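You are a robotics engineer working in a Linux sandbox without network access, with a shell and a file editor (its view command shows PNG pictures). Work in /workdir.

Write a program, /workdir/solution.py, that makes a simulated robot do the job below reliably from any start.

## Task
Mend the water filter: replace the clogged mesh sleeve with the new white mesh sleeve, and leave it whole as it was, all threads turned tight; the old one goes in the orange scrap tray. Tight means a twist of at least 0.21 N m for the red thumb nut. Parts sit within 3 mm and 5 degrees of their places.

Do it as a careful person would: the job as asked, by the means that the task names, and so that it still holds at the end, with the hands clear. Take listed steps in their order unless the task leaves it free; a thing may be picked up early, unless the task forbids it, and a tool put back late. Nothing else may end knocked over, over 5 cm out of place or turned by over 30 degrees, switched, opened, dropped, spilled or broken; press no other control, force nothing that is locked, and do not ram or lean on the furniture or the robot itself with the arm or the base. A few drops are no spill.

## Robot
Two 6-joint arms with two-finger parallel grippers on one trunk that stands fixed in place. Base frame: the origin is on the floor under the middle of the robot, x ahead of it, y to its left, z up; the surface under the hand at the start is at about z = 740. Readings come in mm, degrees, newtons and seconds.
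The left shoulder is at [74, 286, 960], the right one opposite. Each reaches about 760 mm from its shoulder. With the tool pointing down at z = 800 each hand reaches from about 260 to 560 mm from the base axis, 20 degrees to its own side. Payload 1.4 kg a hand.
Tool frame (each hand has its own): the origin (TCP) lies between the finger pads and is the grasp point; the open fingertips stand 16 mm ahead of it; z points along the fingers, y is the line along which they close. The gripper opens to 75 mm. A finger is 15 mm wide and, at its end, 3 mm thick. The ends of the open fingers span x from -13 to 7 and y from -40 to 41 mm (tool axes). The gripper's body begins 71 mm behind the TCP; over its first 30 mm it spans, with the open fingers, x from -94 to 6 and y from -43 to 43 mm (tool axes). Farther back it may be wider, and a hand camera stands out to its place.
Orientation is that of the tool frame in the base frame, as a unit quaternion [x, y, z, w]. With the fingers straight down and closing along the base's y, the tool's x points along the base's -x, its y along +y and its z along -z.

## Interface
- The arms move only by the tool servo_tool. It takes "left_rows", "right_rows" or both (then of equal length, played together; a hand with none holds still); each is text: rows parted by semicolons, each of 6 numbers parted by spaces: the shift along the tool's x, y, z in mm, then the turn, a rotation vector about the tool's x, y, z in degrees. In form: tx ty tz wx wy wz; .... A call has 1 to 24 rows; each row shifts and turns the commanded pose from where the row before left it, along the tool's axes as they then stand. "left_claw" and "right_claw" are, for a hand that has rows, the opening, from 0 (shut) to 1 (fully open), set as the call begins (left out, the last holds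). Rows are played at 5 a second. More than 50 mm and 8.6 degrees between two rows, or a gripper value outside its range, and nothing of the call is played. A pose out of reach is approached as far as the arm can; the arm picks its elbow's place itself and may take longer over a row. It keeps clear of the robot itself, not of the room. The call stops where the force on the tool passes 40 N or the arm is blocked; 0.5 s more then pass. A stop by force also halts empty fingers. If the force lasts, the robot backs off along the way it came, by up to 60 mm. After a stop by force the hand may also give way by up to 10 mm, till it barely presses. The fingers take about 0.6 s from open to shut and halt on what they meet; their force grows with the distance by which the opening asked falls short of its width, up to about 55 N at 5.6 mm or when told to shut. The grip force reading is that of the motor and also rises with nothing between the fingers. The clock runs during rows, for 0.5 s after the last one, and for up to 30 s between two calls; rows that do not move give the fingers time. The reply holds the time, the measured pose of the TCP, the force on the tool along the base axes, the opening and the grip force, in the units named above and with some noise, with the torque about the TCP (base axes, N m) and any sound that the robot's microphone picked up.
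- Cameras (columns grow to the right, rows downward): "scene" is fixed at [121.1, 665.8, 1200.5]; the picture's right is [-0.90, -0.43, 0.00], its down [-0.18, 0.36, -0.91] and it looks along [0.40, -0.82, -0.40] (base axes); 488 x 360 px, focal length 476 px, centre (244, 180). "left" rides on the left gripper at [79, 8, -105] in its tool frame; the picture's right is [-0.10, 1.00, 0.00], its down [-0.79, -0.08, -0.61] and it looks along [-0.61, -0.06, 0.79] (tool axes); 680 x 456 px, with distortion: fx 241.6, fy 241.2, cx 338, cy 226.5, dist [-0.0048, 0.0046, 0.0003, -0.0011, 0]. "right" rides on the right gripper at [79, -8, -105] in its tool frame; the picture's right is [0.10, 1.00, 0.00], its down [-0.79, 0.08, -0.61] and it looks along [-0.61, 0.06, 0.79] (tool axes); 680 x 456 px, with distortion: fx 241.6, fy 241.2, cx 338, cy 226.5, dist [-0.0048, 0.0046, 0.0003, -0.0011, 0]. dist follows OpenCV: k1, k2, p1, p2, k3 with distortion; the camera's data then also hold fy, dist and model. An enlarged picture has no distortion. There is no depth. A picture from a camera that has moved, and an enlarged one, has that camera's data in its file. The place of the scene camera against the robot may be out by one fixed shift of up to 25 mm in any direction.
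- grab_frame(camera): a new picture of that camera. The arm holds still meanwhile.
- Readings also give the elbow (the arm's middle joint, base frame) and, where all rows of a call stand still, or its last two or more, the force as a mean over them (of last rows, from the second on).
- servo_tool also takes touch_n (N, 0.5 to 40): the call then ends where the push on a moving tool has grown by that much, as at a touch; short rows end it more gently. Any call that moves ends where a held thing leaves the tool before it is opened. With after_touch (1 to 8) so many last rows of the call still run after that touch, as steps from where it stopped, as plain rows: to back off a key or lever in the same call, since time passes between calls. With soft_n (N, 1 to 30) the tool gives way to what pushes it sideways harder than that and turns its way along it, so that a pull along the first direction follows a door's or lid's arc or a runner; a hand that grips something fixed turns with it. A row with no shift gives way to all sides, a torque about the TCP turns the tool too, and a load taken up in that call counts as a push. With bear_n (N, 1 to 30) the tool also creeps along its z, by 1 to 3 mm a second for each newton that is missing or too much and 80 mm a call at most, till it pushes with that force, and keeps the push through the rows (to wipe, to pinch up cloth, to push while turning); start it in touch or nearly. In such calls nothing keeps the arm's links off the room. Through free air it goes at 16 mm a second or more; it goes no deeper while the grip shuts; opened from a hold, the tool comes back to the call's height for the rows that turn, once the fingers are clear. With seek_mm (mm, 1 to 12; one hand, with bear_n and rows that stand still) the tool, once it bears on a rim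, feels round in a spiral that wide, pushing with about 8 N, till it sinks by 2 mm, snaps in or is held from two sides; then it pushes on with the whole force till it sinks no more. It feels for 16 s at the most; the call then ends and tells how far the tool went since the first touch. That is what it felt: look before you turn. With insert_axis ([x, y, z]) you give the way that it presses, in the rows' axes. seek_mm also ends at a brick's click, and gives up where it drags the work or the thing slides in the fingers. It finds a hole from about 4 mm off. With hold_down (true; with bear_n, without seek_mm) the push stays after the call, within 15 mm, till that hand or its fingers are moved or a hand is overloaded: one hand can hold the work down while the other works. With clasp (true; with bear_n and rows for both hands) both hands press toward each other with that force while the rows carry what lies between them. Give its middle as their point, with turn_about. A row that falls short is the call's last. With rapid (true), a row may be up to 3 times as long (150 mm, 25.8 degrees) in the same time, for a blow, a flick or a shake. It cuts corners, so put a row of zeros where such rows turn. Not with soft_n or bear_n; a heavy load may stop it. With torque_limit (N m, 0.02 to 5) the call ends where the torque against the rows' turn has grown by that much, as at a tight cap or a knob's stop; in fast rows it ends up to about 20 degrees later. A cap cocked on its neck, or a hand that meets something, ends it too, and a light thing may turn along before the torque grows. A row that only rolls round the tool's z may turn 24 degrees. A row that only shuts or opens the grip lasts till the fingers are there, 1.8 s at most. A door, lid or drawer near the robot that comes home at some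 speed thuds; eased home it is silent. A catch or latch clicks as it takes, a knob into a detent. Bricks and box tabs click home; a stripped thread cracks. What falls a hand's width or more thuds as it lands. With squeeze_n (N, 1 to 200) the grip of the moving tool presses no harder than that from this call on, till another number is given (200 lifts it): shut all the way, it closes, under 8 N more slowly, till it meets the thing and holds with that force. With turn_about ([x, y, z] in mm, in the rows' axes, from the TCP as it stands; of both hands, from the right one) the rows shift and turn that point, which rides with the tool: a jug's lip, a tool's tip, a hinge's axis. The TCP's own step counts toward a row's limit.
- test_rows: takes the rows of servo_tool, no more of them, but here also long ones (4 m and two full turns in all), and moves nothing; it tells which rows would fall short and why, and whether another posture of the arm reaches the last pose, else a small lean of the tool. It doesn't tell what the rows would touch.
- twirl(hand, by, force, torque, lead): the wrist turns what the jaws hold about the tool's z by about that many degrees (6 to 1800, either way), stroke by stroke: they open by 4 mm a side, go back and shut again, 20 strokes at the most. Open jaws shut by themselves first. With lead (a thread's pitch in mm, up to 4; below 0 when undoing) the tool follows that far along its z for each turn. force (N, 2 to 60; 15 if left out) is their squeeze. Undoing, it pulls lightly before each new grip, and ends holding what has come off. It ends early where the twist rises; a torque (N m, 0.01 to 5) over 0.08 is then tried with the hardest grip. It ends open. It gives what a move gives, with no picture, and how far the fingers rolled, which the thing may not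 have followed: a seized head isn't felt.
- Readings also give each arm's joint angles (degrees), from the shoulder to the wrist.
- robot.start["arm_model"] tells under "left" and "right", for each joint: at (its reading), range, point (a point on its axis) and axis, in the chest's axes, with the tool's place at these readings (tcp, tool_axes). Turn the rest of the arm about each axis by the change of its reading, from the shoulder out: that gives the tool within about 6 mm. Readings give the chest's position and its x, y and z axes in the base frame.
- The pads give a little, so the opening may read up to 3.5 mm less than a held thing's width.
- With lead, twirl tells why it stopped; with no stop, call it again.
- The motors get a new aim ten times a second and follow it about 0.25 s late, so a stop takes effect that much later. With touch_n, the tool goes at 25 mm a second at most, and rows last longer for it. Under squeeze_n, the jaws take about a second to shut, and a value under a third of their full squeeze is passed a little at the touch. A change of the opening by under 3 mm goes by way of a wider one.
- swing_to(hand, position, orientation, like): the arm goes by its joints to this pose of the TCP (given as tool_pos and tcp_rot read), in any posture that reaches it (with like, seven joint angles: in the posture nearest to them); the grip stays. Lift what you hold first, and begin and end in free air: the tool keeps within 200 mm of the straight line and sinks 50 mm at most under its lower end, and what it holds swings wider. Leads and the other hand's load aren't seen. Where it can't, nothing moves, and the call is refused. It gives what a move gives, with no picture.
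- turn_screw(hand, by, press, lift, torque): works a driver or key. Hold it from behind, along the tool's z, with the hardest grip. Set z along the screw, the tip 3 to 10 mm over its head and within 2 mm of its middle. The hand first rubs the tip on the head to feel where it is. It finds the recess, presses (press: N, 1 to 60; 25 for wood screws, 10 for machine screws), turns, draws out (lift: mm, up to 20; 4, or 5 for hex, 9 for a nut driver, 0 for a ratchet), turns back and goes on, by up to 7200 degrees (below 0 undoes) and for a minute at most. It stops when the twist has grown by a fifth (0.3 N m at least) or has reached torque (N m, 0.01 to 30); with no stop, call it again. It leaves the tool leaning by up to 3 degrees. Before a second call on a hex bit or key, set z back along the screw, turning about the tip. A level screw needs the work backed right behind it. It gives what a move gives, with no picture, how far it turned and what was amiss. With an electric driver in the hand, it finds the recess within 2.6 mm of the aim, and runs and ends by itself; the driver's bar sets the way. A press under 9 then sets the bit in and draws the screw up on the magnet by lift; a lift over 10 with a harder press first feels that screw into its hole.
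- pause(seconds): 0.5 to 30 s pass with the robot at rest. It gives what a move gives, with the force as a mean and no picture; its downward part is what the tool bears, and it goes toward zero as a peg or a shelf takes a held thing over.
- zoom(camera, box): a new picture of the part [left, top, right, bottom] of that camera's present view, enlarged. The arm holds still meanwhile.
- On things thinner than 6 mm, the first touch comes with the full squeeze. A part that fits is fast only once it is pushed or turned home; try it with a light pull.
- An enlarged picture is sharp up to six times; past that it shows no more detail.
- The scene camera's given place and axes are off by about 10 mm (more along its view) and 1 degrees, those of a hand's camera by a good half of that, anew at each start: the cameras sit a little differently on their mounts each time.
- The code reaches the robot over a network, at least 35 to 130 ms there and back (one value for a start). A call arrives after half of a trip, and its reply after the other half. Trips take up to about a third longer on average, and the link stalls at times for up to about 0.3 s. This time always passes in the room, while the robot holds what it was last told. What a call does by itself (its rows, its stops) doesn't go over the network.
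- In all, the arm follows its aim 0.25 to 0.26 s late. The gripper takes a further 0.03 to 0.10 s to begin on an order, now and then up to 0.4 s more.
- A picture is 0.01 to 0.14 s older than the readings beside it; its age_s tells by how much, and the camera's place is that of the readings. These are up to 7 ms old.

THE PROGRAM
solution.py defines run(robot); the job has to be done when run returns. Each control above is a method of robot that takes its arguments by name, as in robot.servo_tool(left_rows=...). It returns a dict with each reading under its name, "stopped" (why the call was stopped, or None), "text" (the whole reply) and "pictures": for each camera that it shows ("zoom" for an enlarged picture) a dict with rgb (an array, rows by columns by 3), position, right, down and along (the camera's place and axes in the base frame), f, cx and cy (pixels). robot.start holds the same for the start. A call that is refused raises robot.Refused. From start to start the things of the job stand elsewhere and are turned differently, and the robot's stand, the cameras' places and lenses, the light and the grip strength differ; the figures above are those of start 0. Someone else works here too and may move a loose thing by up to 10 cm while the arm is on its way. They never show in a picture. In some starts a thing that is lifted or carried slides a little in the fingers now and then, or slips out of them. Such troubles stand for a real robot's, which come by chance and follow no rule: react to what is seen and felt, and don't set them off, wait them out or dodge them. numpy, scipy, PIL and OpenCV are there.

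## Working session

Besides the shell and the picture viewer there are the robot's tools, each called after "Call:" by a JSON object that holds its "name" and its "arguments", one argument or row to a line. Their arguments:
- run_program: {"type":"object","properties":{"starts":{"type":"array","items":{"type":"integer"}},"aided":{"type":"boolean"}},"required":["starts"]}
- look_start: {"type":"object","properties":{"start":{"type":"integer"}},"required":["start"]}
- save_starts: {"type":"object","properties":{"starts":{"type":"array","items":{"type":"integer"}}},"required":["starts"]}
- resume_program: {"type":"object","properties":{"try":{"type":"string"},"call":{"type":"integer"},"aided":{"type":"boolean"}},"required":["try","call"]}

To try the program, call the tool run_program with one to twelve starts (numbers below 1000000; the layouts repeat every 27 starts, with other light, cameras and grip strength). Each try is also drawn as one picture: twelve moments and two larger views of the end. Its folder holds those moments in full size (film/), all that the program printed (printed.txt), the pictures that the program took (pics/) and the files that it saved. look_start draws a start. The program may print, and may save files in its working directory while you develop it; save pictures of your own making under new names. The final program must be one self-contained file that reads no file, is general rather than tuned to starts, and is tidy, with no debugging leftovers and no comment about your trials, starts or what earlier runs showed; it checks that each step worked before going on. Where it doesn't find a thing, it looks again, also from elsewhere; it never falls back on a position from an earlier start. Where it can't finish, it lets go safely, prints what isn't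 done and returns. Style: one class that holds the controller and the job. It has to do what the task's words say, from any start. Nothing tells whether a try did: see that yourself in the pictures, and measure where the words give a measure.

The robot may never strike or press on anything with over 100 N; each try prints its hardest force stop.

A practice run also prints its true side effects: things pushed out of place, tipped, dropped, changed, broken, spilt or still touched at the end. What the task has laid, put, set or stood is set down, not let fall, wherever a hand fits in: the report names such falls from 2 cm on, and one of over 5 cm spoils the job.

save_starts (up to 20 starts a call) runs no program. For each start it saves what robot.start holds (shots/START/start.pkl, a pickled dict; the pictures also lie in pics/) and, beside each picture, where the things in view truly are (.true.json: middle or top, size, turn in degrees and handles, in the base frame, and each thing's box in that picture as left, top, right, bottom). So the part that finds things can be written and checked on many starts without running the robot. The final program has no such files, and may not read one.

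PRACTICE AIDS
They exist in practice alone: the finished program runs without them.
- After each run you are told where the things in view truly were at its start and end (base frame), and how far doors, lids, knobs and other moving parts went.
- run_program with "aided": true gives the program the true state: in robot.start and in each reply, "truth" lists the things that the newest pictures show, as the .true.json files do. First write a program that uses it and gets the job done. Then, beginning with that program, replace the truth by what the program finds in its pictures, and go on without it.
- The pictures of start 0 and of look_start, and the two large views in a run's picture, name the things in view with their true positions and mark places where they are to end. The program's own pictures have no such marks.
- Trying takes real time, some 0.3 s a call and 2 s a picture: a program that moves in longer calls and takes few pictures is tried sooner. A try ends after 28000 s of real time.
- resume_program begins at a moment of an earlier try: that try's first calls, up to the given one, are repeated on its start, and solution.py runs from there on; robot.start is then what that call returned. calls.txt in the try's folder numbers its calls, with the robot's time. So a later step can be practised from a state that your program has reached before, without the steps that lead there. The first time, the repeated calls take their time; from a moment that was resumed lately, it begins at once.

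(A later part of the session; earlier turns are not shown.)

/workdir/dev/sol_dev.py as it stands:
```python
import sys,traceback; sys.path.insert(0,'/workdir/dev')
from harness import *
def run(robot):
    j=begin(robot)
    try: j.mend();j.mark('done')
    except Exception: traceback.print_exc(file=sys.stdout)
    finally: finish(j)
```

```bash
cd /workdir; cat src/e_job.py
```

```text
    def sight_fingers(self, arm):
        """Measures how the camera sits on the hand from the outline of the fingers."""
        tips = np.array([[x, y, z] for x, z in ((6, 16), (6, -30), (-40, -25)) for y in (-1, 1)], float)
        view = self.look(arm, apply(self.tool(arm), tips * [1, arm.opening / 2 + 8, 1]), 14)
        fits = [fit_edges(view, lambda T: finger_edges(view, T), pose((0, 0, nearer)) @ inv(true_mount(arm, arm.errors)),
                          DOUBT[12:], 15, 0.8) for nearer in (0, -9, 9)]
        fit = max(fits, key=lambda f: f.share)
        if fit.share > 0.7:
            self.learn(arm, fit, None)
        return fit.share > 0.7

    def place_of(self, thing):
        if thing.arm:
            return self.tool(thing.arm) @ thing.grasp
        return thing.T if thing.rest is None else self.filter @ thing.rest

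    def bodies(self, without=()):
        """The filter's body and all parts whose places are known, as (solids, pose)."""
        return [(BODY, self.filter)] + [(t.solids, self.place_of(t)) for t in self.things.values()
                                        if t.name not in without and self.place_of(t) is not None]

    def fit_body(self, view, solids, T, sigma, slack, others=()):
        """Fits a body that is near the pose T to a picture; the result's place is its pose in the room."""
        back = inv(view.camera)
        others = [(body, back @ place) for body, place in others]
        fit = fit_edges(view, lambda guess: solid_edges(view, solids, guess, others), back @ T, sigma, slack)
        fit.place = view.camera @ fit.T
        return fit

    def fit_filter(self, arm, guess, slack):
        """Fits the filter's body, together with the parts that have not been touched yet, to a close picture."""
        parts = self.things.values()
        solids = BODY + [s for t in parts if t.untouched for s in moved(t.solids, t.seat[:3, 3])]
        others = [(t.solids, self.place_of(t) if t.arm else guess @ t.rest) for t in parts
                  if t.arm or t.rest is not None and not t.untouched]
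        view = self.look(arm, apply(guess, skin_of(solids)), slack)
        return self.fit_body(view, solids, guess, [slack] * 3 + [slack / 4] * 3, slack, others)

    def sight_filter(self, arm, near=(0, 0, 60)):
        """Measures anew where the filter stands, most exactly near this point of it."""
        for slack in (6, 20):
            fit = self.fit_filter(arm, self.filter, slack)
            if fit.share > SURE:
                self.filter = upright(apply(fit.place, near), yaw_of(fit.place)) @ pose(-np.array(near))
                return
        raise InterruptedError("filter")

    def spot_filter(self, arm, view):
        """Searches a wide picture for the filter as it now looks from above; gives the fit, or None."""
        marks = {m.y: m for m in BODY_MARKS}
        for thing in (self.things[name] for name in ("cover", "left nut", "right nut")):
            for m in thing.marks if thing.rest is not None else ():
                y = m.y + thing.seat[1, 3]
                marks[y] = mark(m.colour, m.height + thing.seat[2, 3], m.on, m.offs, y)
        for guess in likely_places(view, list(marks.values()), 17, count=3):
            if self.filter is not None and abs(wrap(yaw_of(guess) - yaw_of(self.filter))) > 90:
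                guess = guess @ pose(turn=(0, 0, 180))
            fit = self.fit_filter(arm, guess, 22)
            if fit.share > SURE and lean_of(fit.place) < 12:
                return fit
        return None

    def fit_thing(self, arm, thing, guesses, shift, lean):
        """Fits a part to a close picture; it may be off one of the guesses, likeliest the first, by this shift and lean."""
        view = self.look(arm, np.vstack([apply(T, skin_of(thing.solids)) for T in guesses]), shift + 8)
        sigma = [shift, shift, max(shift, 4), lean, lean, 0.01 if thing.round else shift]
        fits = []
        for guess, farther in product(guesses, (0, 1.5, -1.5)):
            ray = guess[:3, 3] - view.camera[:3, 3]
            start = pose(farther * shift * ray / np.linalg.norm(ray)) @ guess
            fits.append(self.fit_body(view, thing.solids, start, sigma, shift + 4, self.bodies([thing.name])))
        return max(fits, key=lambda fit: fit.score + 0.03 * (fit is fits[0]))

    def locate(self, arm, thing, guess, slack=6):
        """Measures a part that stands on the table near the guess; tells whether it is there."""
        fit = self.fit_thing(arm, thing, [guess], slack, 0.7)
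        if 0.3 < fit.share < 0.85:
            again = self.fit_thing(arm, thing, [upright((*fit.place[:2, 3], TABLE), yaw_of(fit.place))], 4, 0.7)
            fit = max(fit, again, key=lambda fit: fit.score)
        found = fit.share > SURE and abs(fit.place[2, 3] - TABLE) < 14
        if found:
            thing.T = upright(apply(fit.place, (0, 0, thing.grip)) - [0, 0, thing.grip], yaw_of(fit.place))
        return found

    def sight(self, arm, thing):
        """Measures anew where a part stands."""
        if thing.rest is not None:
            self.sight_filter(arm, apply(thing.rest, (0, 0, thing.grip)))
        elif not any(self.locate(arm, thing, thing.T, slack) for slack in (6, 14)):
            raise InterruptedError(thing.name)

    def spot(self, arm, thing, view):
        """Searches a wide picture for a part standing on the table, and checks the likely places closely."""
        if thing.name == "tray":
            place = tray_place(view)
            thing.T = thing.T if place is None else place
            return place is not None
        return any(distance_to(self.bodies([thing.name, "tray"]), guess[None, :3, 3] + [0, 0, 5]) > 5
                   and self.locate(arm, thing, guess, 10) for guess in likely_places(view, thing.marks))

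    def outlooks(self, near):
        """Takes a camera to place after place, the nearest to this point first; gives the arm and its wide picture."""
        first = np.clip(near - [40, 0], OUTLOOKS[0], OUTLOOKS[-1])
        for x, y in [first] + sorted(OUTLOOKS, key=lambda place: np.linalg.norm(first - place)):
            for arm in sorted(self.arms.values(), key=lambda arm: arm.parked):
                q = self.vantage(arm, (x, y, TABLE + 215), 0)
                if q is not None and HANDS[arm.hand] * y > -120:
                    self.travel(arm, self.tool(arm, q))
                    yield arm, self.survey(arm)
                    break

    def spot_seated(self, arm, thing):
        """Tells whether the camera shows a part on or over its seat."""
        try:
            self.sight_filter(arm)
        except InterruptedError:
            return False
        heights = np.arange(0, thing.gates[0] + 4, 8)
        fit = self.fit_thing(arm, thing, [raised(self.seat_of(thing), z) for z in heights], 4, 3)
        if fit.share > SURE:
            thing.rest = inv(self.filter) @ fit.place
        return fit.share > SURE

    def search(self, thing):
        """Looks for the tray, or for a part on the filter or on the table."""
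        for arm, view in self.outlooks(thing.last_seen):
            if thing.handled and self.spot_seated(arm, thing) or self.spot(arm, thing, view):
                return
        raise RuntimeError("the %s was not found" % thing.name)

    def search_filter(self):
        for arm, view in self.outlooks(self.filter[:2, 3]):
            fit = self.spot_filter(arm, view)
            if fit:
                self.filter = upright(fit.place[:3, 3], yaw_of(fit.place))
                return
        raise RuntimeError("the filter was not found")

    def survey(self, arm):
        """A wide picture, in which what the hand holds counts as hiding the view."""
        view, thing = self.look(arm), self.held(arm)
        if thing:
            pixels = project(view, apply(inv(view.camera) @ self.place_of(thing), skin_of(thing.solids)))
            hull = cv2.convexHull(np.round(pixels).astype(np.int32))
            cv2.polylines(cv2.fillPoly(view.hidden, [hull], 255), [hull], True, 255, 9)
        return view

    def measure_grasp(self, thing):
        """Measures how a part sits in the fingers, in which it may have slid or swung."""
        arm = thing.arm
        fit = self.fit_thing(arm, thing, [self.place_of(thing)], 3, 2)
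        if fit.share < 0.65:
            swung = [self.tool(arm) @ pose(turn=(0, angle, 0)) @ thing.grasp for angle in (0, 20, -20, 40, -40, 60, -60)]
            fit = max(fit, self.fit_thing(arm, thing, swung, 8, 8), key=lambda other: other.score + 0.1 * (other is fit))
        if fit.share > 0.5:
            thing.grasp = true_mount(arm, arm.errors) @ fit.T

    # ------------------------------------------------------------ planning

    def clearance(self, tool, opening, without=(), load=None):
        points = hand_points(opening) if load is None else np.vstack([hand_points(opening), load])
        return distance_to(self.bodies(without) + [(SLAB, np.eye(4))], apply(tool, points))

    def grasp_pose(self, thing, T, yaw, tilt):
        return hand_pose(T[:3, 3] + [0, 0, thing.grip], yaw, tilt) @ pose((0, 0, -thing.depth))

    def merit(self, arm, thing, T, yaw, tilt):
        """How well the arm can hold a part at this place and lift it from there; below 0 if it can't."""
        tool = self.grasp_pose(thing, T, yaw, tilt)
        low = self.solve(arm, tool)
        if self.room(arm, low) < 2 or apply(tool, (110, 0, -95))[2] < TABLE + 30:
            return -1.0
        rise = max(TABLE + 50 + thing.seat[2, 3] + thing.gates[0] - T[2, 3], 60)
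        high = self.room(arm, self.solve(arm, raised(tool, rise), low))
        cramped = high < 2 and T[2, 3] < TABLE + 10
        if cramped:
            high = self.room(arm, self.solve(arm, raised(tool, 80), low))
        room = min(self.room(arm, low), high)
        beside = [thing.name] + [t.name for t in self.things.values() if t.rest is not None and t.name != "cover"]
        clear = min(self.clearance(raised(tool, z), thing.width + 16, beside) for z in (0, 25, 50))
        if room < 2 or clear < 3:
            return -1.0
        return (min(room, 15) / 15 + min(clear, 20) / 20 - abs(low[5]) / 400) * (0.45 if cramped else 1)

    def best_yaw(self, arm, thing, T, tilt, yaws=None):
        towards = T[:2, 3] - arm.points[0, :2]
        if yaws is None:
            yaws = np.arctan2(towards[1], towards[0]) / DEG + np.arange(-105, 106, 15)
        return max((self.merit(arm, thing, T, yaw, tilt), yaw) for yaw in yaws)

    def plan(self, thing, places, arms=None, tilts=TILTS):
        """The arm, its lean and its yaws that serve best to hold a part at each of these places in turn."""
        plans = []
        for tilt in tilts:
            for arm in arms or self.arms.values():
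                for turn in [None] if thing.round else [t + back for t in range(-30, 31, 15) for back in (0, 180)]:
                    found = [self.best_yaw(arm, thing, T, tilt, None if thing.round else [yaw_of(T) + turn]) for T in places]
                    merits, yaws = zip(*found)
                    if min(merits) > 0:
                        cost = abs(tilt - 15) / 60 + (0 if thing.round else abs(wrap(turn, 180)) / 150)
                        plans.append(Bag(merit=min(merits) + 0.1 * sum(merits) - cost, arm=arm, tilt=tilt, yaws=yaws))
            if any(plan.merit > 1.7 for plan in plans):
                break
        return max(plans, key=lambda plan: plan.merit, default=None)

    def free_places(self, thing, near=None):
        """Bare places on the table for a part, before the filter or beside it; the nearest to this point first."""
        near = self.place_of(thing)[:2, 3] - [110, 0] if near is None else near
        bare = self.bare[:int(self.filter[0, 3] + 140 - AREA[0, 0])]
        depth = cv2.distanceTransform(np.pad(bare, 1).astype(np.uint8), cv2.DIST_L2, 5)[1:-1, 1:-1]
        patches = cv2.connectedComponents((depth > 5).astype(np.uint8))[1]
        depth *= patches == np.bincount(patches[patches > 0], minlength=1).argmax()
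        skin, bodies, places = skin_of(thing.solids)[:, :2], self.bodies([thing.name]), []
        bodies += [(t.solids, t.reserved) for t in self.things.values()
                   if t is not thing and t.untouched and t.reserved is not None]
        for spot in np.argwhere(depth[::15, ::15] > thing.width / 2 + 10) * 15 + AREA[0]:
            for yaw in [0] if thing.round else range(-60, 91, 30):
                T = upright((*spot, TABLE), yaw_of(self.filter) + yaw)
                foot = apply(T, np.column_stack([skin, np.full(len(skin), 3)]))
                cells = np.clip(foot[:, :2] - AREA[0], 0, np.array(depth.shape) - 1).astype(int)
                gap = depth[tuple(cells.T)].min() + 15
                if gap > 25 and (gap := min(gap, distance_to(bodies, foot))) > 25:
                    behind = max(spot[0] - self.filter[0, 3], 0)
                    places.append((np.linalg.norm(spot - near) + abs(yaw) + 2 * behind - 4 * min(gap, 55), T))
        return [T for _, T in sorted(places, key=lambda place: place[0])[:400]]

    def reachable(self, arm, thing, hand, places, least):
        """Those places at which the arm, holding a part with the tool at the pose hand, has this merit; with the yaw."""
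        for T in places:
            yaws = None if thing.round else yaw_of(T @ hand) + np.array([180, 0])
            merit, yaw = self.best_yaw(arm, thing, T, tilt_of(hand), yaws)
            if merit > least:
                yield T, yaw

    def reserve_place(self, thing):
        """Keeps a place free for a bulky part, so that the parts before it don't take up the room."""
        seat, places = self.place_of(thing), self.free_places(thing)
        for least, tilt, arm in product((1.6, 0.6), TILTS, self.arms.values()):
            plan = self.plan(thing, [seat], [arm], [tilt])
            if plan and plan.merit > least - 0.5:
                hand = inv(seat) @ self.grasp_pose(thing, seat, plan.yaws[0], tilt)
                for T, yaw in self.reachable(arm, thing, hand, places, least):
                    thing.reserved = upright(T[:3, 3], yaw - plan.yaws[0] + yaw_of(seat))
                    return

    # ------------------------------------------------------------ carrying

    def held(self, arm):
        return next((t for t in self.things.values() if t.arm is arm), None)

    def holds(self, arm, thing):
        return -4.5 < arm.opening - thing.width < 2.5

    def route(self, arm, goal, opening):
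        """The joint angles between which to swing towards the goal, above all that stands on the table."""
        thing = self.held(arm)
        load = apply(thing.grasp, skin_of(thing.solids)) if thing else np.array([[0.0, 0, 17]])
        start, ends, routes = self.tool(arm, arm.want), [arm.want, self.solve(arm, goal)], []
        for height in np.arange(min(start[2, 3], goal[2, 3]), TABLE + 300, 10) if ends[1] is not None else ():
            higher = [self.solve(arm, raised(T, max(height - T[2, 3], 0)), q) for T, q in zip((start, goal), ends)]
< truncated lines 261-453 >
...m, thing.gates[0] + 22 - self.height_of(thing), 6)
                return False
        return True

    def sits(self, arm, thing):
        """Measures how a part sits on the filter; tells whether that is its right place."""
        self.sight_filter(arm, thing.seat[:3, 3] + [0, 0, thing.top])
        fit = self.fit_thing(arm, thing, [self.place_of(thing)], 3, 2)
        if fit.share < 0.5:
            raise InterruptedError(thing.name)
        thing.rest = inv(self.filter) @ fit.place
        off = apply(thing.rest, (0, 0, thing.top)) - apply(thing.seat, (0, 0, thing.top))
        return np.linalg.norm(off[:2]) < thing.play and abs(off[2]) < 2.5 and lean_of(thing.rest) < 4

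    def fit_in(self, thing):
        """Puts a part onto its seat; tells whether the camera then shows it there."""
        plan = self.fetch(thing, self.seat_of(thing))
        if not self.insert(thing, plan.yaws[1]):
            return False
        self.lower(plan.arm, self.height_of(thing))
        self.let_go(thing)
        thing.rest, thing.T = inv(self.filter) @ thing.T, None
        return self.sits(plan.arm, thing)

    # ------------------------------------------------------------ the nuts

    def stroke_range(self, arm, nut, tilt):
        """The widest run of yaws over which the arm can turn a nut on its stud."""
        stud, best, run = self.seat_of(nut), [0], []
        towards = stud[:2, 3] - arm.points[0, :2]
        for yaw in np.arctan2(towards[1], towards[0]) / DEG + np.arange(-120, 121, 5):
            tool = self.grasp_pose(nut, stud, yaw, tilt)
            run = run + [yaw] if all(self.room(arm, self.solve(arm, raised(tool, z))) > 3 for z in (0, 25)) else []
            best = max(best, run, key=len)
        return best[0], best[-1]

    def nut_plan(self, nut):
        """The arm and lean that turn this nut best, the yaws between which they can, and the yaw to come from."""
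        stud, plans = self.seat_of(nut), []
        for arm in self.arms.values():
            for tilt in NUT_TILTS:
                low, high = self.stroke_range(arm, nut, tilt)
                merit = min(high - low, 200) - 3 * tilt - np.linalg.norm(stud[:2, 3] - arm.points[0, :2]) / 10
                if high - low >= 70:
                    plans.append(Bag(merit=merit, nut=nut, arm=arm, tilt=tilt, low=low, high=high))
        if not plans:
            raise RuntimeError("the %s is out of the hands' reach" % nut.name)
        plan = max(plans, key=lambda plan: plan.merit)
        plan.front = max(np.linspace(plan.low + 50, plan.high - 10, 12), key=lambda yaw: -abs(yaw) / 30 + min(
            self.room(plan.arm, self.solve(plan.arm, self.nut_pose(plan, 70, yaw))), 8))
        return plan

    def nut_pose(self, plan, height, yaw):
        """The tool's pose around a nut that is this far above its seat."""
        return self.grasp_pose(plan.nut, raised(self.seat_of(plan.nut), height), yaw, plan.tilt)

    def stroke(self, plan, height, yaws, climb, opening, pace=20, **options):
        """Sets the fingers and turns the hand about the nut's axis between two yaws, rising by climb; gives the yaw reached."""
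        count = int(abs(yaws[1] - yaws[0]) / pace) + 2
        even = np.arange(1, count + 1) / count
        path = [plan.arm.want]
        for share in (even + np.sin(even * np.pi / 2) ** 2) / 2:
            tool = self.nut_pose(plan, height + share * climb, yaws[0] + share * (yaws[1] - yaws[0]))
            path.append(self.reach(plan.arm, tool, path[-1]))
        if self.follow(plan.arm, path, rest=0, opening=opening, rapid=True, **options):
            return yaws[1]
        return np.mean(yaws) + wrap(yaw_of(self.tool(plan.arm)) + 180 - np.mean(yaws))

    def come_to_nut(self, plan):
        """Sets the open fingers around a nut on its stud."""
        arm, height = plan.arm, self.height_of(plan.nut)
        self.travel(arm, self.nut_pose(plan, height + 55, plan.front), opening=plan.nut.width + 8)
        self.sight(arm, plan.nut)
        self.aim(arm, self.nut_pose(plan, height + 18, plan.front), tolerance=1.5)
        self.sight(arm, plan.nut)
        self.glide(arm, self.nut_pose(plan, height, plan.front), 6)

    def unscrew(self, nut):
        """Turns a nut stroke by stroke until a light pull lifts it off its stud."""
        plan = self.nut_plan(nut)
        arm, yaw, height = plan.arm, plan.front, self.height_of(nut)
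        self.come_to_nut(plan)
        nut.untouched = False
        for count in range(60):
            # A nut that has left its thread can jam on the stud.
            care = dict(torque_limit=0.4) if height > THREAD - 2 else {}
            now = self.stroke(plan, height, (yaw, plan.high), PITCH * (plan.high - yaw) / 360, 0, **care)
            height += PITCH * (now - yaw) / 360
            if not self.holds(arm, nut) or height > THREAD + 5:
                break
            if height > THREAD - 2:
                before = self.tool(arm)[2, 3]
                self.lift(arm, 13, rest=0)
                if not self.holds(arm, nut):
                    break
                if self.tool(arm)[2, 3] > before + 3.5:
                    nut.rest = raised(nut.seat, height + self.tool(arm)[2, 3] - before)
                    self.take(arm, nut)
                    self.lift(arm, 14, 8)
                    self.glide(arm, self.nut_pose(plan, 45, plan.front))
                    self.measure_grasp(nut)
                    return
                self.glide(arm, self.nut_pose(plan, height, now), rest=0)
            yaw = self.stroke(plan, height, (now, plan.low), 0, nut.width + 8)
            if count % 3 == 2 or arm.adrift:
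                self.anchor(arm)
        raise InterruptedError(nut.name)

    def tighten(self, plan, height):
        """Turns a nut on in small steps, feeling the twist; tells by how much, and whether it became tight."""
        arm, twists = plan.arm, []
        self.grip(arm, 0)
        for turned in range(4, int(min(plan.front - plan.low, 60)) + 1, 4):
            self.follow(arm, [self.reach(arm, self.nut_pose(plan, height, plan.front - turned), arm.want)], rest=0)
            twists.append(arm.moment[2])
            if len(twists) > 1 and min(twists[-2:]) > TIGHT or len(twists) > 5 and max(twists) < 0.2:
                break
        return turned, np.mean(twists[-3:]) > 0.8 * TIGHT and self.holds(arm, plan.nut)

    def screw_on(self, nut):
        """Sets a nut on its stud, runs it down and tightens it; tells whether it then sits there."""
        plan = self.nut_plan(nut)
        arm, yaw, loose, tight = plan.arm, plan.front, nut.width + 8, False
        if nut.rest is None:
            self.fetch(nut, None, [arm], [plan.tilt])
            if not self.insert(nut, yaw):
                return False
            self.lower(arm, self.height_of(nut) - THREAD, 4)
            nut.arm, nut.rest = None, raised(nut.seat, THREAD)
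        else:
            self.come_to_nut(plan)
        left = self.height_of(nut)
        for count in range(60):
            climb = PITCH * (plan.low - yaw) / 360
            now = self.stroke(plan, max(left, 0) - 1.5 * (count < 2), (yaw, plan.low), climb, 0,
                              20 if left + climb > 0.5 else 8, torque_limit=0.2)
            if not self.holds(arm, nut) or left < -4:
                break
            left -= PITCH * (yaw - now) / 360
            if now != plan.low or arm.moment[2] > 0.25:
                self.stroke(plan, max(left, 0), (now, plan.front), 0, loose)
                self.anchor(arm)
                turned, tight = self.tighten(plan, max(left, 0))
                now, left = plan.front - turned, left - PITCH * turned / 360
                if tight:
                    break
            self.stroke(plan, max(left, 0), (now, plan.high), 0, loose)
            if count % 3 == 2 or arm.adrift:
                self.anchor(arm)
            yaw = plan.high
        self.stroke(plan, max(left, 0), (now, plan.front), 0, loose + 4)
        self.lift(arm, 40)
        nut.rest = raised(nut.seat, max(left, 0))
        if self.sits(arm, nut):
            return tight
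        if tight:
            self.unscrew(nut)
        return False

    # ------------------------------------------------------------ the job

    def get_bearings(self, arm):
        """Calibrates the arm on its fingers and on the filter, and looks over the table."""
        side = HANDS[arm.hand]
        self.make_room(arm)
        for x, y, yaw in ((250, 170, 0), (270, 120, -50), (260, 220, 40)):
            self.swing(arm, self.vantage(arm, (x, side * y, TABLE + 210), side * yaw), opening=30)
            seen = self.sight_fingers(arm)
            self.grip(arm, FULL_OPENING)
            if self.sight_fingers(arm) and seen:
                break
        if not arm.sightings:
            raise RuntimeError("the %s camera does not show its fingers" % arm.hand)
        for x, y, yaw in ((390, 40, -20), (330, -20, -50), (420, 90, 20), (400, -20, -70), (320, 100, 0)):
            q = self.vantage(arm, (x, side * y, TABLE + 210), side * yaw)
            fit = q is not None and self.swing(arm, q) and self.spot_filter(arm, self.look(arm))
            if fit:
                break
        else:
            raise RuntimeError("the filter was not found")
        if self.filter is None:
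            self.filter = upright(np.append(fit.place[:2, 3], TABLE), yaw_of(fit.place))
        self.learn(arm, fit, self.filter)
        for x, y, z, yaw in ((0, 50, 175, 50), (10, 50, 160, -80), (-40, 70, 150, -20)):
            q = self.vantage(arm, apply(self.filter, (x, side * y, z)), side * yaw, 12)
            if q is not None:
                self.swing(arm, q, opening=FULL_OPENING)
                fit = self.fit_filter(arm, self.filter, 15)
                if fit.share > SURE:
                    self.learn(arm, fit, self.filter)
        for x, y, yaw in ((380, 60, 0), (270, 130, 0)):
            self.swing(arm, self.vantage(arm, (x, side * y, TABLE + 235), side * yaw))
            view = self.look(arm)
            self.bare |= bare_table(view)
            for name in ("new sleeve", "tray"):
                if self.things[name].T is None:
                    self.spot(arm, self.things[name], view)

    def take_off(self, thing):
        """Takes a part off the filter and stands it on the table."""
        if thing.rest is not None and "nut" in thing.name:
            self.unscrew(thing)
        elif thing.rest is not None:
            self.fetch(thing, thing.reserved)
        if thing.arm:
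            self.put_aside(thing)
        return True

    def in_tray(self, thing):
        tray = self.things["tray"]
        middle = thing.T is not None and apply(inv(tray.T) @ thing.T, (0, 0, thing.top / 2))
        return thing.T is not None and (np.abs(middle[:2]) < TRAY["solids"][0].high[:2] - 15).all()

    def scrap(self, thing):
        """Stands a part in the tray; tells whether it is there."""
        tray = self.things["tray"]
        if self.in_tray(thing):
            return True
        arm = self.fetch(thing, tray.T).arm
        for _ in range(4):
            floor = raised(tray.T, 4)
            merit, yaw = self.best_yaw(arm, thing, floor, tilt_of(inv(thing.grasp)))
            if merit < 0:
                break
            T = self.turned_to(thing, floor[:3, 3], yaw)
            self.carry(thing, raised(T, 55))
            if not self.spot(arm, tray, self.survey(arm)):
                tray.last_seen = T[:2, 3]
                self.search(tray)
            elif np.linalg.norm((tray.T - T)[:2, 3]) < 15:
                self.set_down(thing, T)
                break
        return self.in_tray(thing)

    def back_off(self):
        """Opens an empty hand that is still down at its work, and takes it up."""
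        for arm in self.arms.values():
            if not arm.parked and not self.held(arm) and self.tool(arm)[2, 3] < TABLE + 150:
                self.grip(arm, min(arm.opening + 16, FULL_OPENING))
                self.lift(arm, 40)
            if arm.adrift:
                self.anchor(arm)

    def forget(self, thing):
        """Gives up what was known of a part's place."""
        place = self.place_of(thing)
        thing.last_seen = thing.last_seen if place is None else place[:2, 3]
        thing.arm = thing.rest = thing.T = None
        thing.untouched = False

    def persist(self, action, thing):
        """Tries a step until it has worked, finding again whatever goes missing on the way."""
        trouble, missing = "the %s would not go where it belongs" % thing.name, None
        for attempt in range(7):
            try:
                if attempt:
                    self.back_off()
                if missing == "filter":
                    self.search_filter()
                missing = None
                if self.place_of(thing) is None:
                    self.search(thing)
                if action(thing):
                    return
            except InterruptedError as error:
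                missing = str(error)
                print("The %s is not where it should be; looking for it." % missing)
                if missing == thing.name:
                    self.forget(thing)
            except (RuntimeError, self.robot.Refused) as error:
                trouble = str(error)
        raise RuntimeError(trouble)

    def withdraw(self):
        """Stands down what a hand still holds, and takes both hands away."""
        for arm in self.arms.values():
            for way_out in (self.put_aside, lambda thing: self.touch_down(thing, 0), self.forget):
                with suppress(RuntimeError, InterruptedError):
                    if self.held(arm):
                        way_out(self.held(arm))
        self.back_off()
        for arm in self.arms.values():
            if not arm.parked:
                self.park(arm)

    def mend(self):
        steps = [("take off", self.take_off, name) for name in ("right nut", "left nut", "cover", "strainer")]
        steps += [("scrap", self.scrap, "old sleeve")]
        steps += [("put in", self.fit_in, name) for name in ("new sleeve", "strainer", "cover")]
        steps += [("tighten", self.screw_on, name) for name in ("left nut", "right nut")]
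        undone = ["%s the %s" % (verb, name) for verb, _, name in steps]
        try:
            for arm in self.arms.values():
                self.get_bearings(arm)
            for name in ("new sleeve", "tray"):
                if self.things[name].T is None:
                    self.search(self.things[name])
            self.reserve_place(self.things["cover"])
            for verb, action, name in steps:
                self.persist(action, self.things[name])
                undone.pop(0)
        except Exception as error:
            print("Stopped: %s." % error)
        print("Not done: %s." % ", ".join(undone) if undone else "The filter is mended.")
        with suppress(RuntimeError, self.robot.Refused):
            self.withdraw()


def run(robot):
    Job(robot).mend()
```

```bash
cd /workdir; bash dev/build.sh; cp dev/sol_dev.py solution.py; sed -n 258,456p src/e_job.py
```

```text
        start, ends, routes = self.tool(arm, arm.want), [arm.want, self.solve(arm, goal)], []
        for height in np.arange(min(start[2, 3], goal[2, 3]), TABLE + 300, 10) if ends[1] is not None else ():
            higher = [self.solve(arm, raised(T, max(height - T[2, 3], 0)), q) for T, q in zip((start, goal), ends)]
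            ends = [q if self.room(arm, q) > -2 else lower for q, lower in zip(higher, ends)]
            tools = [self.tool(arm, ends[0] + share * (ends[1] - ends[0])) for share in np.linspace(0, 1, 30)]
            lowest = min(apply(T, load)[:, 2].min() for T in tools) - TABLE
            gap = min(lowest - 20, *(self.clearance(T, opening, [thing and thing.name], load) for T in tools))
            if gap > 8:
                routes.append(((min(gap, 20), min(lowest, 85)), ends))
            if gap > 20 and lowest > 85:
                break
        if not routes:
            raise RuntimeError("there is no clear way for the %s arm" % arm.hand)
        return max(routes, key=lambda route: np.round(route[0]).tolist())[1]

    def travel(self, arm, goal, **options):
        """Goes up, over to the goal and down onto it."""
        self.make_room(arm)
        start, end = self.route(arm, goal, max(arm.opening, options.get("opening", 0)))
        if self.tool(arm, start)[2, 3] > self.tool(arm, arm.want)[2, 3] + 1:
            self.glide(arm, self.tool(arm, start), 25, rest=0)
        self.swing(arm, end, **options)
        self.anchor(arm)
        if self.tool(arm, end)[2, 3] > goal[2, 3] + 1:
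            self.glide(arm, goal, 25)

    def make_room(self, arm):
        """Parks the other arm out of this one's way."""
        arm.parked = False
        for other in self.arms.values():
            if other is not arm and not other.parked:
                self.park(other)

    def park(self, arm):
        tool = self.tool(arm, arm.want)
        for height in (200, 170, 140):
            if tool[2, 3] < TABLE + height and self.room(arm, self.solve(arm, raised(tool, TABLE + height - tool[2, 3]), arm.want)) > -4:
                self.lift(arm, TABLE + height - tool[2, 3], 25, rest=0)
                break
        self.swing(arm, self.reach(arm, hand_pose((270, HANDS[arm.hand] * 400, TABLE + 250), 0, 15)), rest=0)
        arm.parked = True

    def take(self, arm, thing):
        thing.grasp = inv(self.tool(arm)) @ self.place_of(thing)
        thing.arm, thing.rest, thing.T, thing.untouched, thing.handled = arm, None, None, False, True

    def pick(self, thing, plan):
        """Takes a part and lifts it clear."""
        arm, clear = plan.arm, thing.top - thing.grip - thing.depth + 22

        def hold(height):
            return raised(self.grasp_pose(thing, self.place_of(thing), plan.yaws[0], plan.tilt), height)

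        self.travel(arm, hold(clear + 25), opening=min(thing.width + 24, FULL_OPENING))
        self.sight(arm, thing)
        for _ in range(3):
            aimed = hold(clear)
            self.aim(arm, aimed, tolerance=1.5)
            self.sight(arm, thing)
            if np.linalg.norm((hold(clear) - aimed)[:2, 3]) < 2:
                break
        self.glide(arm, hold(0), 8)
        self.grip(arm, 0)
        seated = thing.rest is not None
        self.take(arm, thing)
        if not self.holds(arm, thing):
            raise InterruptedError(thing.name)
        grasp = thing.grasp
        self.lift(arm, 15 + thing.gates[0] * seated, 6)
        self.measure_grasp(thing)
        if not seated and thing.grasp[2, 3] > grasp[2, 3] + 5:
            self.touch_down(thing, self.place_of(thing)[2, 3] - TABLE)
            raise RuntimeError("the %s slides in the fingers" % thing.name)

    def lower(self, arm, way, beyond=7.0):
        """Lowers the hand by this way and somewhat beyond; tells how far above the way's end it was stopped."""
        end = self.tool(arm)[2, 3] - way
        self.lift(arm, -way - beyond, 4)
        return self.tool(arm)[2, 3] - end

    def ease_off(self, arm, height):
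        """Takes the push off what the hand was lowered onto, and ends this far above where it was stopped."""
        self.lift(arm, self.tool(arm)[2, 3] - self.tool(arm, arm.want)[2, 3] + height)

    def let_go(self, thing):
        arm = thing.arm
        self.ease_off(arm, -2)
        place = self.place_of(thing)
        thing.T, thing.arm = upright(place[:3, 3], yaw_of(place)), None
        self.grip(arm, min(thing.width + 16, FULL_OPENING))
        self.lift(arm, 45)

    def touch_down(self, thing, way):
        """Lowers a held part by this way, and on in short steps until it stands on something; lets go of it there."""
        while self.lower(thing.arm, way) < -4 and self.place_of(thing)[2, 3] > TABLE - 12:
            way = 0
        self.let_go(thing)

    def turned_to(self, thing, position, yaw):
        """The upright pose of a held part at this place, with the hand facing along yaw."""
        return upright(position, yaw - 180 - yaw_of(inv(thing.grasp)))

    def carry(self, thing, T):
        self.travel(thing.arm, T @ inv(thing.grasp))
        self.measure_grasp(thing)

    def set_down(self, thing, T):
        """Stands a held part at this place, above which it is, and checks that it stands."""
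        arm = thing.arm
        self.glide(arm, raised(T, 8) @ inv(thing.grasp), 10)
        self.touch_down(thing, self.place_of(thing)[2, 3] - T[2, 3])
        self.sight(arm, thing)

    def put_aside(self, thing, near=None, suits=lambda T: True):
        """Stands a held part at a free place that suits what is to follow."""
        places = self.free_places(thing, near)
        for least in (1.3, 0.5):
            for T, yaw in self.reachable(thing.arm, thing, inv(thing.grasp), places, least):
                if suits(T):
                    T = self.turned_to(thing, T[:3, 3], yaw)
                    self.carry(thing, raised(T, 36))
                    self.set_down(thing, T)
                    return
        raise RuntimeError("there is no free place for the " + thing.name)

    def fetch(self, thing, target=None, arms=None, tilts=TILTS):
        """Takes a part into a hand that can also reach the target, if need be by way of another place; gives the plan."""
        def direct(T):
            return self.plan(thing, [T] if target is None else [T, target], arms, tilts)

        for _ in range(3):
            if thing.arm:
                self.put_aside(thing, np.array([310, 0]), direct)
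            plan = direct(self.place_of(thing))
            first = plan or self.plan(thing, [self.place_of(thing)])
            if first is None:
                break
            self.pick(thing, first)
            if plan:
                return plan
        raise RuntimeError("the %s is out of the hands' reach" % thing.name)

    # ------------------------------------------------------------ fitting parts

    def seat_of(self, thing):
        """Where a part belongs; the strainer has to go some way towards where its sleeve stands."""
        below = self.things["new sleeve"]
        if thing.name == "strainer" and below.rest is not None:
            return self.filter @ pose(np.append(0.6 * apply(below.rest, (0, 0, below.top))[:2], thing.seat[2, 3]))
        return self.filter @ thing.seat

    def line_up(self, thing, height, yaw, shift):
        """Brings a held part to this height over its seat, until the camera shows the two in line."""
        arm = thing.arm
        points = [(0, 0, 0)] if thing.round else [(0, y, 0) for y in STUDS]
        for turn in range(4):
            self.measure_grasp(thing)
            if lean_of(self.place_of(thing)) > 12:
                self.lift(arm, max(thing.gates[0] + 22 - self.height_of(thing), 5), 6)
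                raise RuntimeError("the %s has swung in the fingers" % thing.name)
            self.sight_filter(arm, apply(thing.seat, (0, 0, height)))
            seat = self.seat_of(thing)
            if thing.round:
                seat = self.turned_to(thing, seat[:3, 3], yaw)
            elif abs(wrap(yaw_of(seat) - yaw_of(self.place_of(thing)))) > 90:
                seat = seat @ pose(turn=(0, 0, 180))
            goal = pose((*shift, height)) @ seat
            miss = apply(goal, points) - apply(self.place_of(thing), points)
            if turn and np.linalg.norm(miss[:, :2], axis=1).max() < 1.0 + 0.2 * turn and abs(miss[0, 2]) < 3:
                break
            self.aim(arm, goal @ inv(thing.grasp), apply(thing.grasp, points), 0.9)

    def height_of(self, thing):
        return self.place_of(thing)[2, 3] - self.seat_of(thing)[2, 3]

    def wiggle(self, arm):
        """Circles a little while the hand bears down, for a part to find its way in."""
        middle, shares = self.tool(arm, arm.want), np.linspace(0, 1, 23)[1:]
        circles = 3 * np.sin(np.pi * shares) ** 2 * np.exp(5j * np.pi * shares)
        self.follow(arm, [self.reach(arm, pose((c.real, c.imag, 0)) @ middle, arm.want) for c in circles])

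    def insert(self, thing, yaw):
        """Carries a part over its seat and lowers it through what it has to pass; tells whether that worked."""
        arm, seat = thing.arm, self.turned_to(thing, self.seat_of(thing)[:3, 3], yaw)
        self.travel(arm, raised(seat, thing.gates[0] + 22) @ inv(thing.grasp))
        for gate in thing.gates:
            for shift in FEELERS:
                self.line_up(thing, gate + 5, yaw, shift)
                self.lower(arm, self.height_of(thing) - gate, 10)
                if self.height_of(thing) > gate - 4.5:
                    self.wiggle(arm)
                if self.height_of(thing) < gate - 4.5:
                    break
                self.ease_off(arm, 10)
            else:
                self.lift(arm, thing.gates[0] + 22 - self.height_of(thing), 6)
                return False
        return True
```

Call:
{"name": "run_program", "arguments": {
  "starts": [135,136,137,138,139,140,141,142,143,144,145,146]
}}

```text
start 135: the program ran to its end; ended at 1008 s after 545 calls; force stops 0; side effects: none; picture: runs/022_start135/film.png
truly, at the start (base frame, mm): 
truly, at the end (base frame, mm): 
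The filter is mended.

start 136: the program ran to its end; ended at 872 s after 448 calls; force stops 0; side effects: none; picture: runs/022_start136/film.png
truly, at the start (base frame, mm): 
truly, at the end (base frame, mm): 
The filter is mended.

start 137: the program ran to its end; ended at 910 s after 489 calls; force stops 0; side effects: none; picture: runs/022_start137/film.png
truly, at the start (base frame, mm): 
truly, at the end (base frame, mm): 
The filter is mended.

start 138: the program ran to its end; ended at 874 s after 443 calls; force stops 0; side effects: none; picture: runs/022_start138/film.png
truly, at the start (base frame, mm): 
truly, at the end (base frame, mm): 
#322 SLID left nut [-0.95 -3.57  1.49] 0.6
The filter is mended.

start 139: the program ran to its end; ended at 873 s after 438 calls; force stops 0; side effects: none; picture: runs/022_start139/film.png
truly, at the start (base frame, mm): 
truly, at the end (base frame, mm): 
#384 SLID right nut [ 0.13  3.93 -0.14] 0.4
The filter is mended.

start 140: the program ran to its end; ended at 902 s after 445 calls; force stops 0; side effects: none; picture: runs/022_start140/film.png
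truly, at the start (base frame, mm): 
truly, at the end (base frame, mm): 
The filter is mended.

start 141: the program ran to its end; ended at 908 s after 441 calls; force stops 0; side effects: none; picture: runs/022_start141/film.png
truly, at the start (base frame, mm): 
truly, at the end (base frame, mm): 
The filter is mended.

start 142: the program ran to its end; ended at 922 s after 475 calls; force stops 0; side effects: none; picture: runs/022_start142/film.png
truly, at the start (base frame, mm): 
truly, at the end (base frame, mm): 
The filter is mended.

start 143: the program ran to its end; ended at 923 s after 448 calls; force stops 0; side effects: none; picture: runs/022_start143/film.png
truly, at the start (base frame, mm): 
truly, at the end (base frame, mm): 
The new sleeve is not where it should be; looking for it.
The filter is mended.

start 144: the program ran to its end; ended at 925 s after 457 calls; force stops 0; side effects: none; picture: runs/022_start144/film.png
truly, at the start (base frame, mm): 
truly, at the end (base frame, mm): 
The filter is mended.

start 145: the program ran to its end; ended at 870 s after 436 calls; force stops 0; side effects: none; picture: runs/022_start145/film.png
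truly, at the start (base frame, mm): 
truly, at the end (base frame, mm): 
The filter is mended.

start 146: the program ran to its end; ended at 905 s after 445 calls; force stops 0; side effects: none; picture: runs/022_start146/film.png
truly, at the start (base frame, mm): 
truly, at the end (base frame, mm): 
#403 wiggle right nut 14.2 5.8
The filter is mended.
```

```bash
cd /workdir; cat > dev/endm.py <<'E'
import sys,glob,cv2,numpy as np
run=sys.argv[1];fs=sorted(glob.glob('/workdir/runs/%s_*/film.png'%run))
for part in range(0,len(fs),6):
    ims=[]
    for f in fs[part:part+6]:
        im=cv2.imread(f)[600:].copy();cv2.putText(im,f.split('/')[-2],(5,25),0,.8,(0,255,255),2);ims.append(im)
    while len(ims)%2: ims.append(np.zeros_like(ims[0]))
    M=np.vstack([np.hstack(ims[i:i+2]) for i in range(0,len(ims),2)])
    s=min(1,2000/M.shape[1]);cv2.imwrite('/workdir/dev/end%d.png'%(part//6),cv2.resize(M,None,fx=s,fy=s,interpolation=cv2.INTER_AREA));print(M.shape)
E
python3 dev/endm.py 022; for d in runs/022_*; do echo $d; grep -E "sits|twists" $d/marks.txt; done
```

```text
(1200, 2560, 3)
(1200, 2560, 3)
runs/022_start135
#255 new sleeve sits True [-0.95  0.68 -0.59] lean 0.1 yaw 3.9
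#291 strainer sits True [-0.4  -1.29  0.35] lean 1.2 yaw -0.3
#334 cover sits True [-0.07 -0.47 -0.02] lean 0.4 yaw 0.1
#384 twists at 0.78 [0.02 0.07 0.06] False
#396 twists at 0.68 [0.05 0.02 0.05] False
#407 twists at 0.59 [0.07 0.04 0.04] False
#418 twists at 0.48 [0.05 0.   0.05] False
#430 twists at 0.37 [0.04 0.11 0.04] False
#441 twists at 0.27 [0.03 0.05 0.02] False
#452 twists at 0.18 [0.01 0.08 0.08] False
#464 twists at 0.08 [0.37 0.44 0.56] True
#477 left nut sits True [0.21 0.11 0.06] lean 0.8 yaw 0.0
#528 twists at 0.05 [0.4  0.53 0.56] True
#541 right nut sits True [ 0.45  0.08 -0.51] lean 0.9 yaw -0.0
runs/022_start136
#243 new sleeve sits True [-0.12 -0.81 -0.31] lean 0.2 yaw 16.7
#273 strainer sits True [-0.25 -0.19 -0.39] lean 1.0 yaw 0.3
#312 cover sits True [ 1.1  -0.05 -0.03] lean 0.4 yaw -0.2
#361 twists at 0.05 [0.42 0.49 0.55] True
#372 left nut sits True [-0.05  0.1   0.37] lean 0.9 yaw -0.0
#421 twists at 0.44 [0.09 0.06 0.07] False
#432 twists at 0.07 [0.35 0.56 0.56] True
#444 right nut sits True [-0.09 -0.04  0.26] lean 1.1 yaw -0.0
runs/022_start137
#263 new sleeve sits True [-0.35  0.73 -0.32] lean 0.0 yaw 20.4
#303 strainer sits True [-0.72  0.36 -0.5 ] lean 0.8 yaw -0.5
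#344 cover sits True [-0.77  0.83  0.08] lean 0.3 yaw 0.1
#400 twists at 0.42 [0.1  0.04 0.06] False
#411 twists at 0.03 [0.38 0.55 0.61] True
#421 left nut sits True [ 0.42  0.49 -0.64] lean 1.1 yaw 0.0
#475 twists at 0.04 [0.35 0.46 0.57] True
#485 right nut sits True [ 0.12 -0.01  0.1 ] lean 1.3 yaw -0.0
runs/022_start138
#245 new sleeve sits True [ 0.49 -0.57 -0.38] lean 0.7 yaw -39.8
#276 strainer sits True [0.22 0.64 0.13] lean 1.1 yaw -0.2
#311 cover sits True [ 0.01 -0.84  0.09] lean 0.1 yaw -0.3
#364 twists at 0.05 [0.4  0.46 0.56] True
#376 left nut sits True [ 0.5  -0.07 -0.42] lean 0.8 yaw 0.0
#428 twists at 0.05 [0.35 0.43 0.5 ] True
#439 right nut sits True [ 0.32  0.1  -0.29] lean 0.8 yaw 0.0
runs/022_start139
#239 new sleeve sits True [-1.4  -0.43 -0.32] lean 0.2 yaw 19.9
#271 strainer sits True [-0.94 -0.25 -0.88] lean 0.7 yaw -14.9
#306 cover sits True [ 0.82 -0.85  0.08] lean 0.2 yaw -0.4
#357 twists at 0.08 [0.41 0.55 0.59] True
#369 left nut sits True [ 0.31 -0.19 -0.09] lean 1.1 yaw -0.0
#422 twists at 0.06 [0.35 0.63 0.55] True
#434 right nut sits True [-0.18  0.12  0.24] lean 1.2 yaw -0.0
runs/022_start140
#243 new sleeve sits True [ 0.73 -0.02 -1.39] lean 0.8 yaw 3.9
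#274 strainer sits True [ 0.88 -0.53 -0.24] lean 1.3 yaw -164.9
#312 cover sits True [ 0.11  0.21 -0.  ] lean 0.2 yaw -1.2
#363 twists at 0.06 [0.42 0.43 0.57] True
#375 left nut sits True [ 0.35  0.12 -0.07] lean 1.3 yaw -0.0
#426 twists at 0.08 [0.4  0.6  0.71] True
#441 right nut sits True [-0.06 -0.2  -0.01] lean 1.2 yaw 0.0
runs/022_start141
#241 new sleeve sits True [-1.3  -0.57 -0.65] lean 0.4 yaw -32.7
#270 strainer sits True [-0.13  0.94 -0.17] lean 1.1 yaw -14.7
#307 cover sits True [0.31 1.4  0.27] lean 0.3 yaw -0.0
#357 twists at 0.05 [0.27 0.47 0.45] True
#367 left nut sits True [ 0.12  0.08 -0.01] lean 1.2 yaw 0.0
#426 twists at 0.07 [0.35 0.44 0.63] True
#437 right nut sits True [ 0.24  0.   -0.36] lean 0.6 yaw -0.0
runs/022_start142
#248 new sleeve sits True [-0.3  -1.08 -0.32] lean 0.3 yaw 24.6
#278 strainer sits True [-2.07 -0.75 -0.46] lean 1.1 yaw -30.0
#331 cover sits True [ 0.94 -0.06 -0.  ] lean 0.3 yaw 0.1
#384 twists at 0.06 [0.3  0.44 0.47] True
#395 left nut sits True [ 0.78 -0.2  -0.76] lean 1.0 yaw 0.0
#460 twists at 0.06 [0.34 0.44 0.56] True
#471 right nut sits True [-0.12 -0.15  0.18] lean 1.1 yaw 0.0
runs/022_start143
#248 new sleeve sits True [-1.53 -0.07 -0.55] lean 0.2 yaw 83.1
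#276 strainer sits True [-2.66  0.04 -0.55] lean 0.9 yaw 0.1
#313 cover sits True [-0.21  1.45  0.2 ] lean 0.3 yaw 0.1
#368 twists at 0.07 [0.29 0.52 0.47] True
#379 left nut sits True [ 0.07 -0.11  0.16] lean 0.9 yaw -0.0
#432 twists at 0.07 [0.36 0.53 0.53] True
#444 right nut sits True [ 0.07  0.14 -0.13] lean 1.2 yaw -0.0
runs/022_start144
#240 new sleeve sits True [ 0.92  0.06 -0.47] lean 0.1 yaw 17.3
#269 strainer sits True [ 0.6   0.4  -0.78] lean 0.7 yaw -0.0
#310 cover sits True [-0.31 -1.26  0.21] lean 0.2 yaw -0.2
#366 twists at 0.08 [0.27 0.43 0.5 ] True
#376 left nut sits True [-0.06  0.22  0.27] lean 0.9 yaw -0.0
#427 twists at 0.92 [0.04 0.03 0.03] False
#441 twists at 0.05 [0.42 0.55 0.62] True
#453 right nut sits True [ 0.28 -0.07 -0.28] lean 1.1 yaw -0.0
runs/022_start145
#235 new sleeve sits True [-0.63  0.14  0.31] lean 0.8 yaw -67.4
#264 strainer sits True [-0.95 -0.66 -0.01] lean 1.3 yaw 0.2
#300 cover sits True [0.73 0.28 0.09] lean 0.1 yaw -0.3
#356 twists at 0.06 [0.37 0.49 0.55] True
#367 left nut sits True [ 0.52 -0.43 -0.47] lean 0.9 yaw 0.0
#421 twists at 0.05 [0.36 0.48 0.54] True
#432 right nut sits True [ 0.24 -0.15 -0.3 ] lean 0.8 yaw 0.0
runs/022_start146
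#243 new sleeve sits True [-1.17 -0.11 -0.42] lean 0.2 yaw 23.8
#283 strainer sits True [-0.73 -0.37 -0.48] lean 0.9 yaw -0.7
#321 cover sits True [-0.14  1.23  0.19] lean 0.4 yaw 0.3
#370 twists at 0.05 [0.32 0.45 0.56] True
#379 left nut sits True [ 0.15  0.1  -0.07] lean 0.7 yaw 0.0
#431 twists at 0.06 [0.27 0.49 0.49] True
#441 right nut sits True [ 0.02 -0.04 -0.06] lean 0.7 yaw 0.0
```

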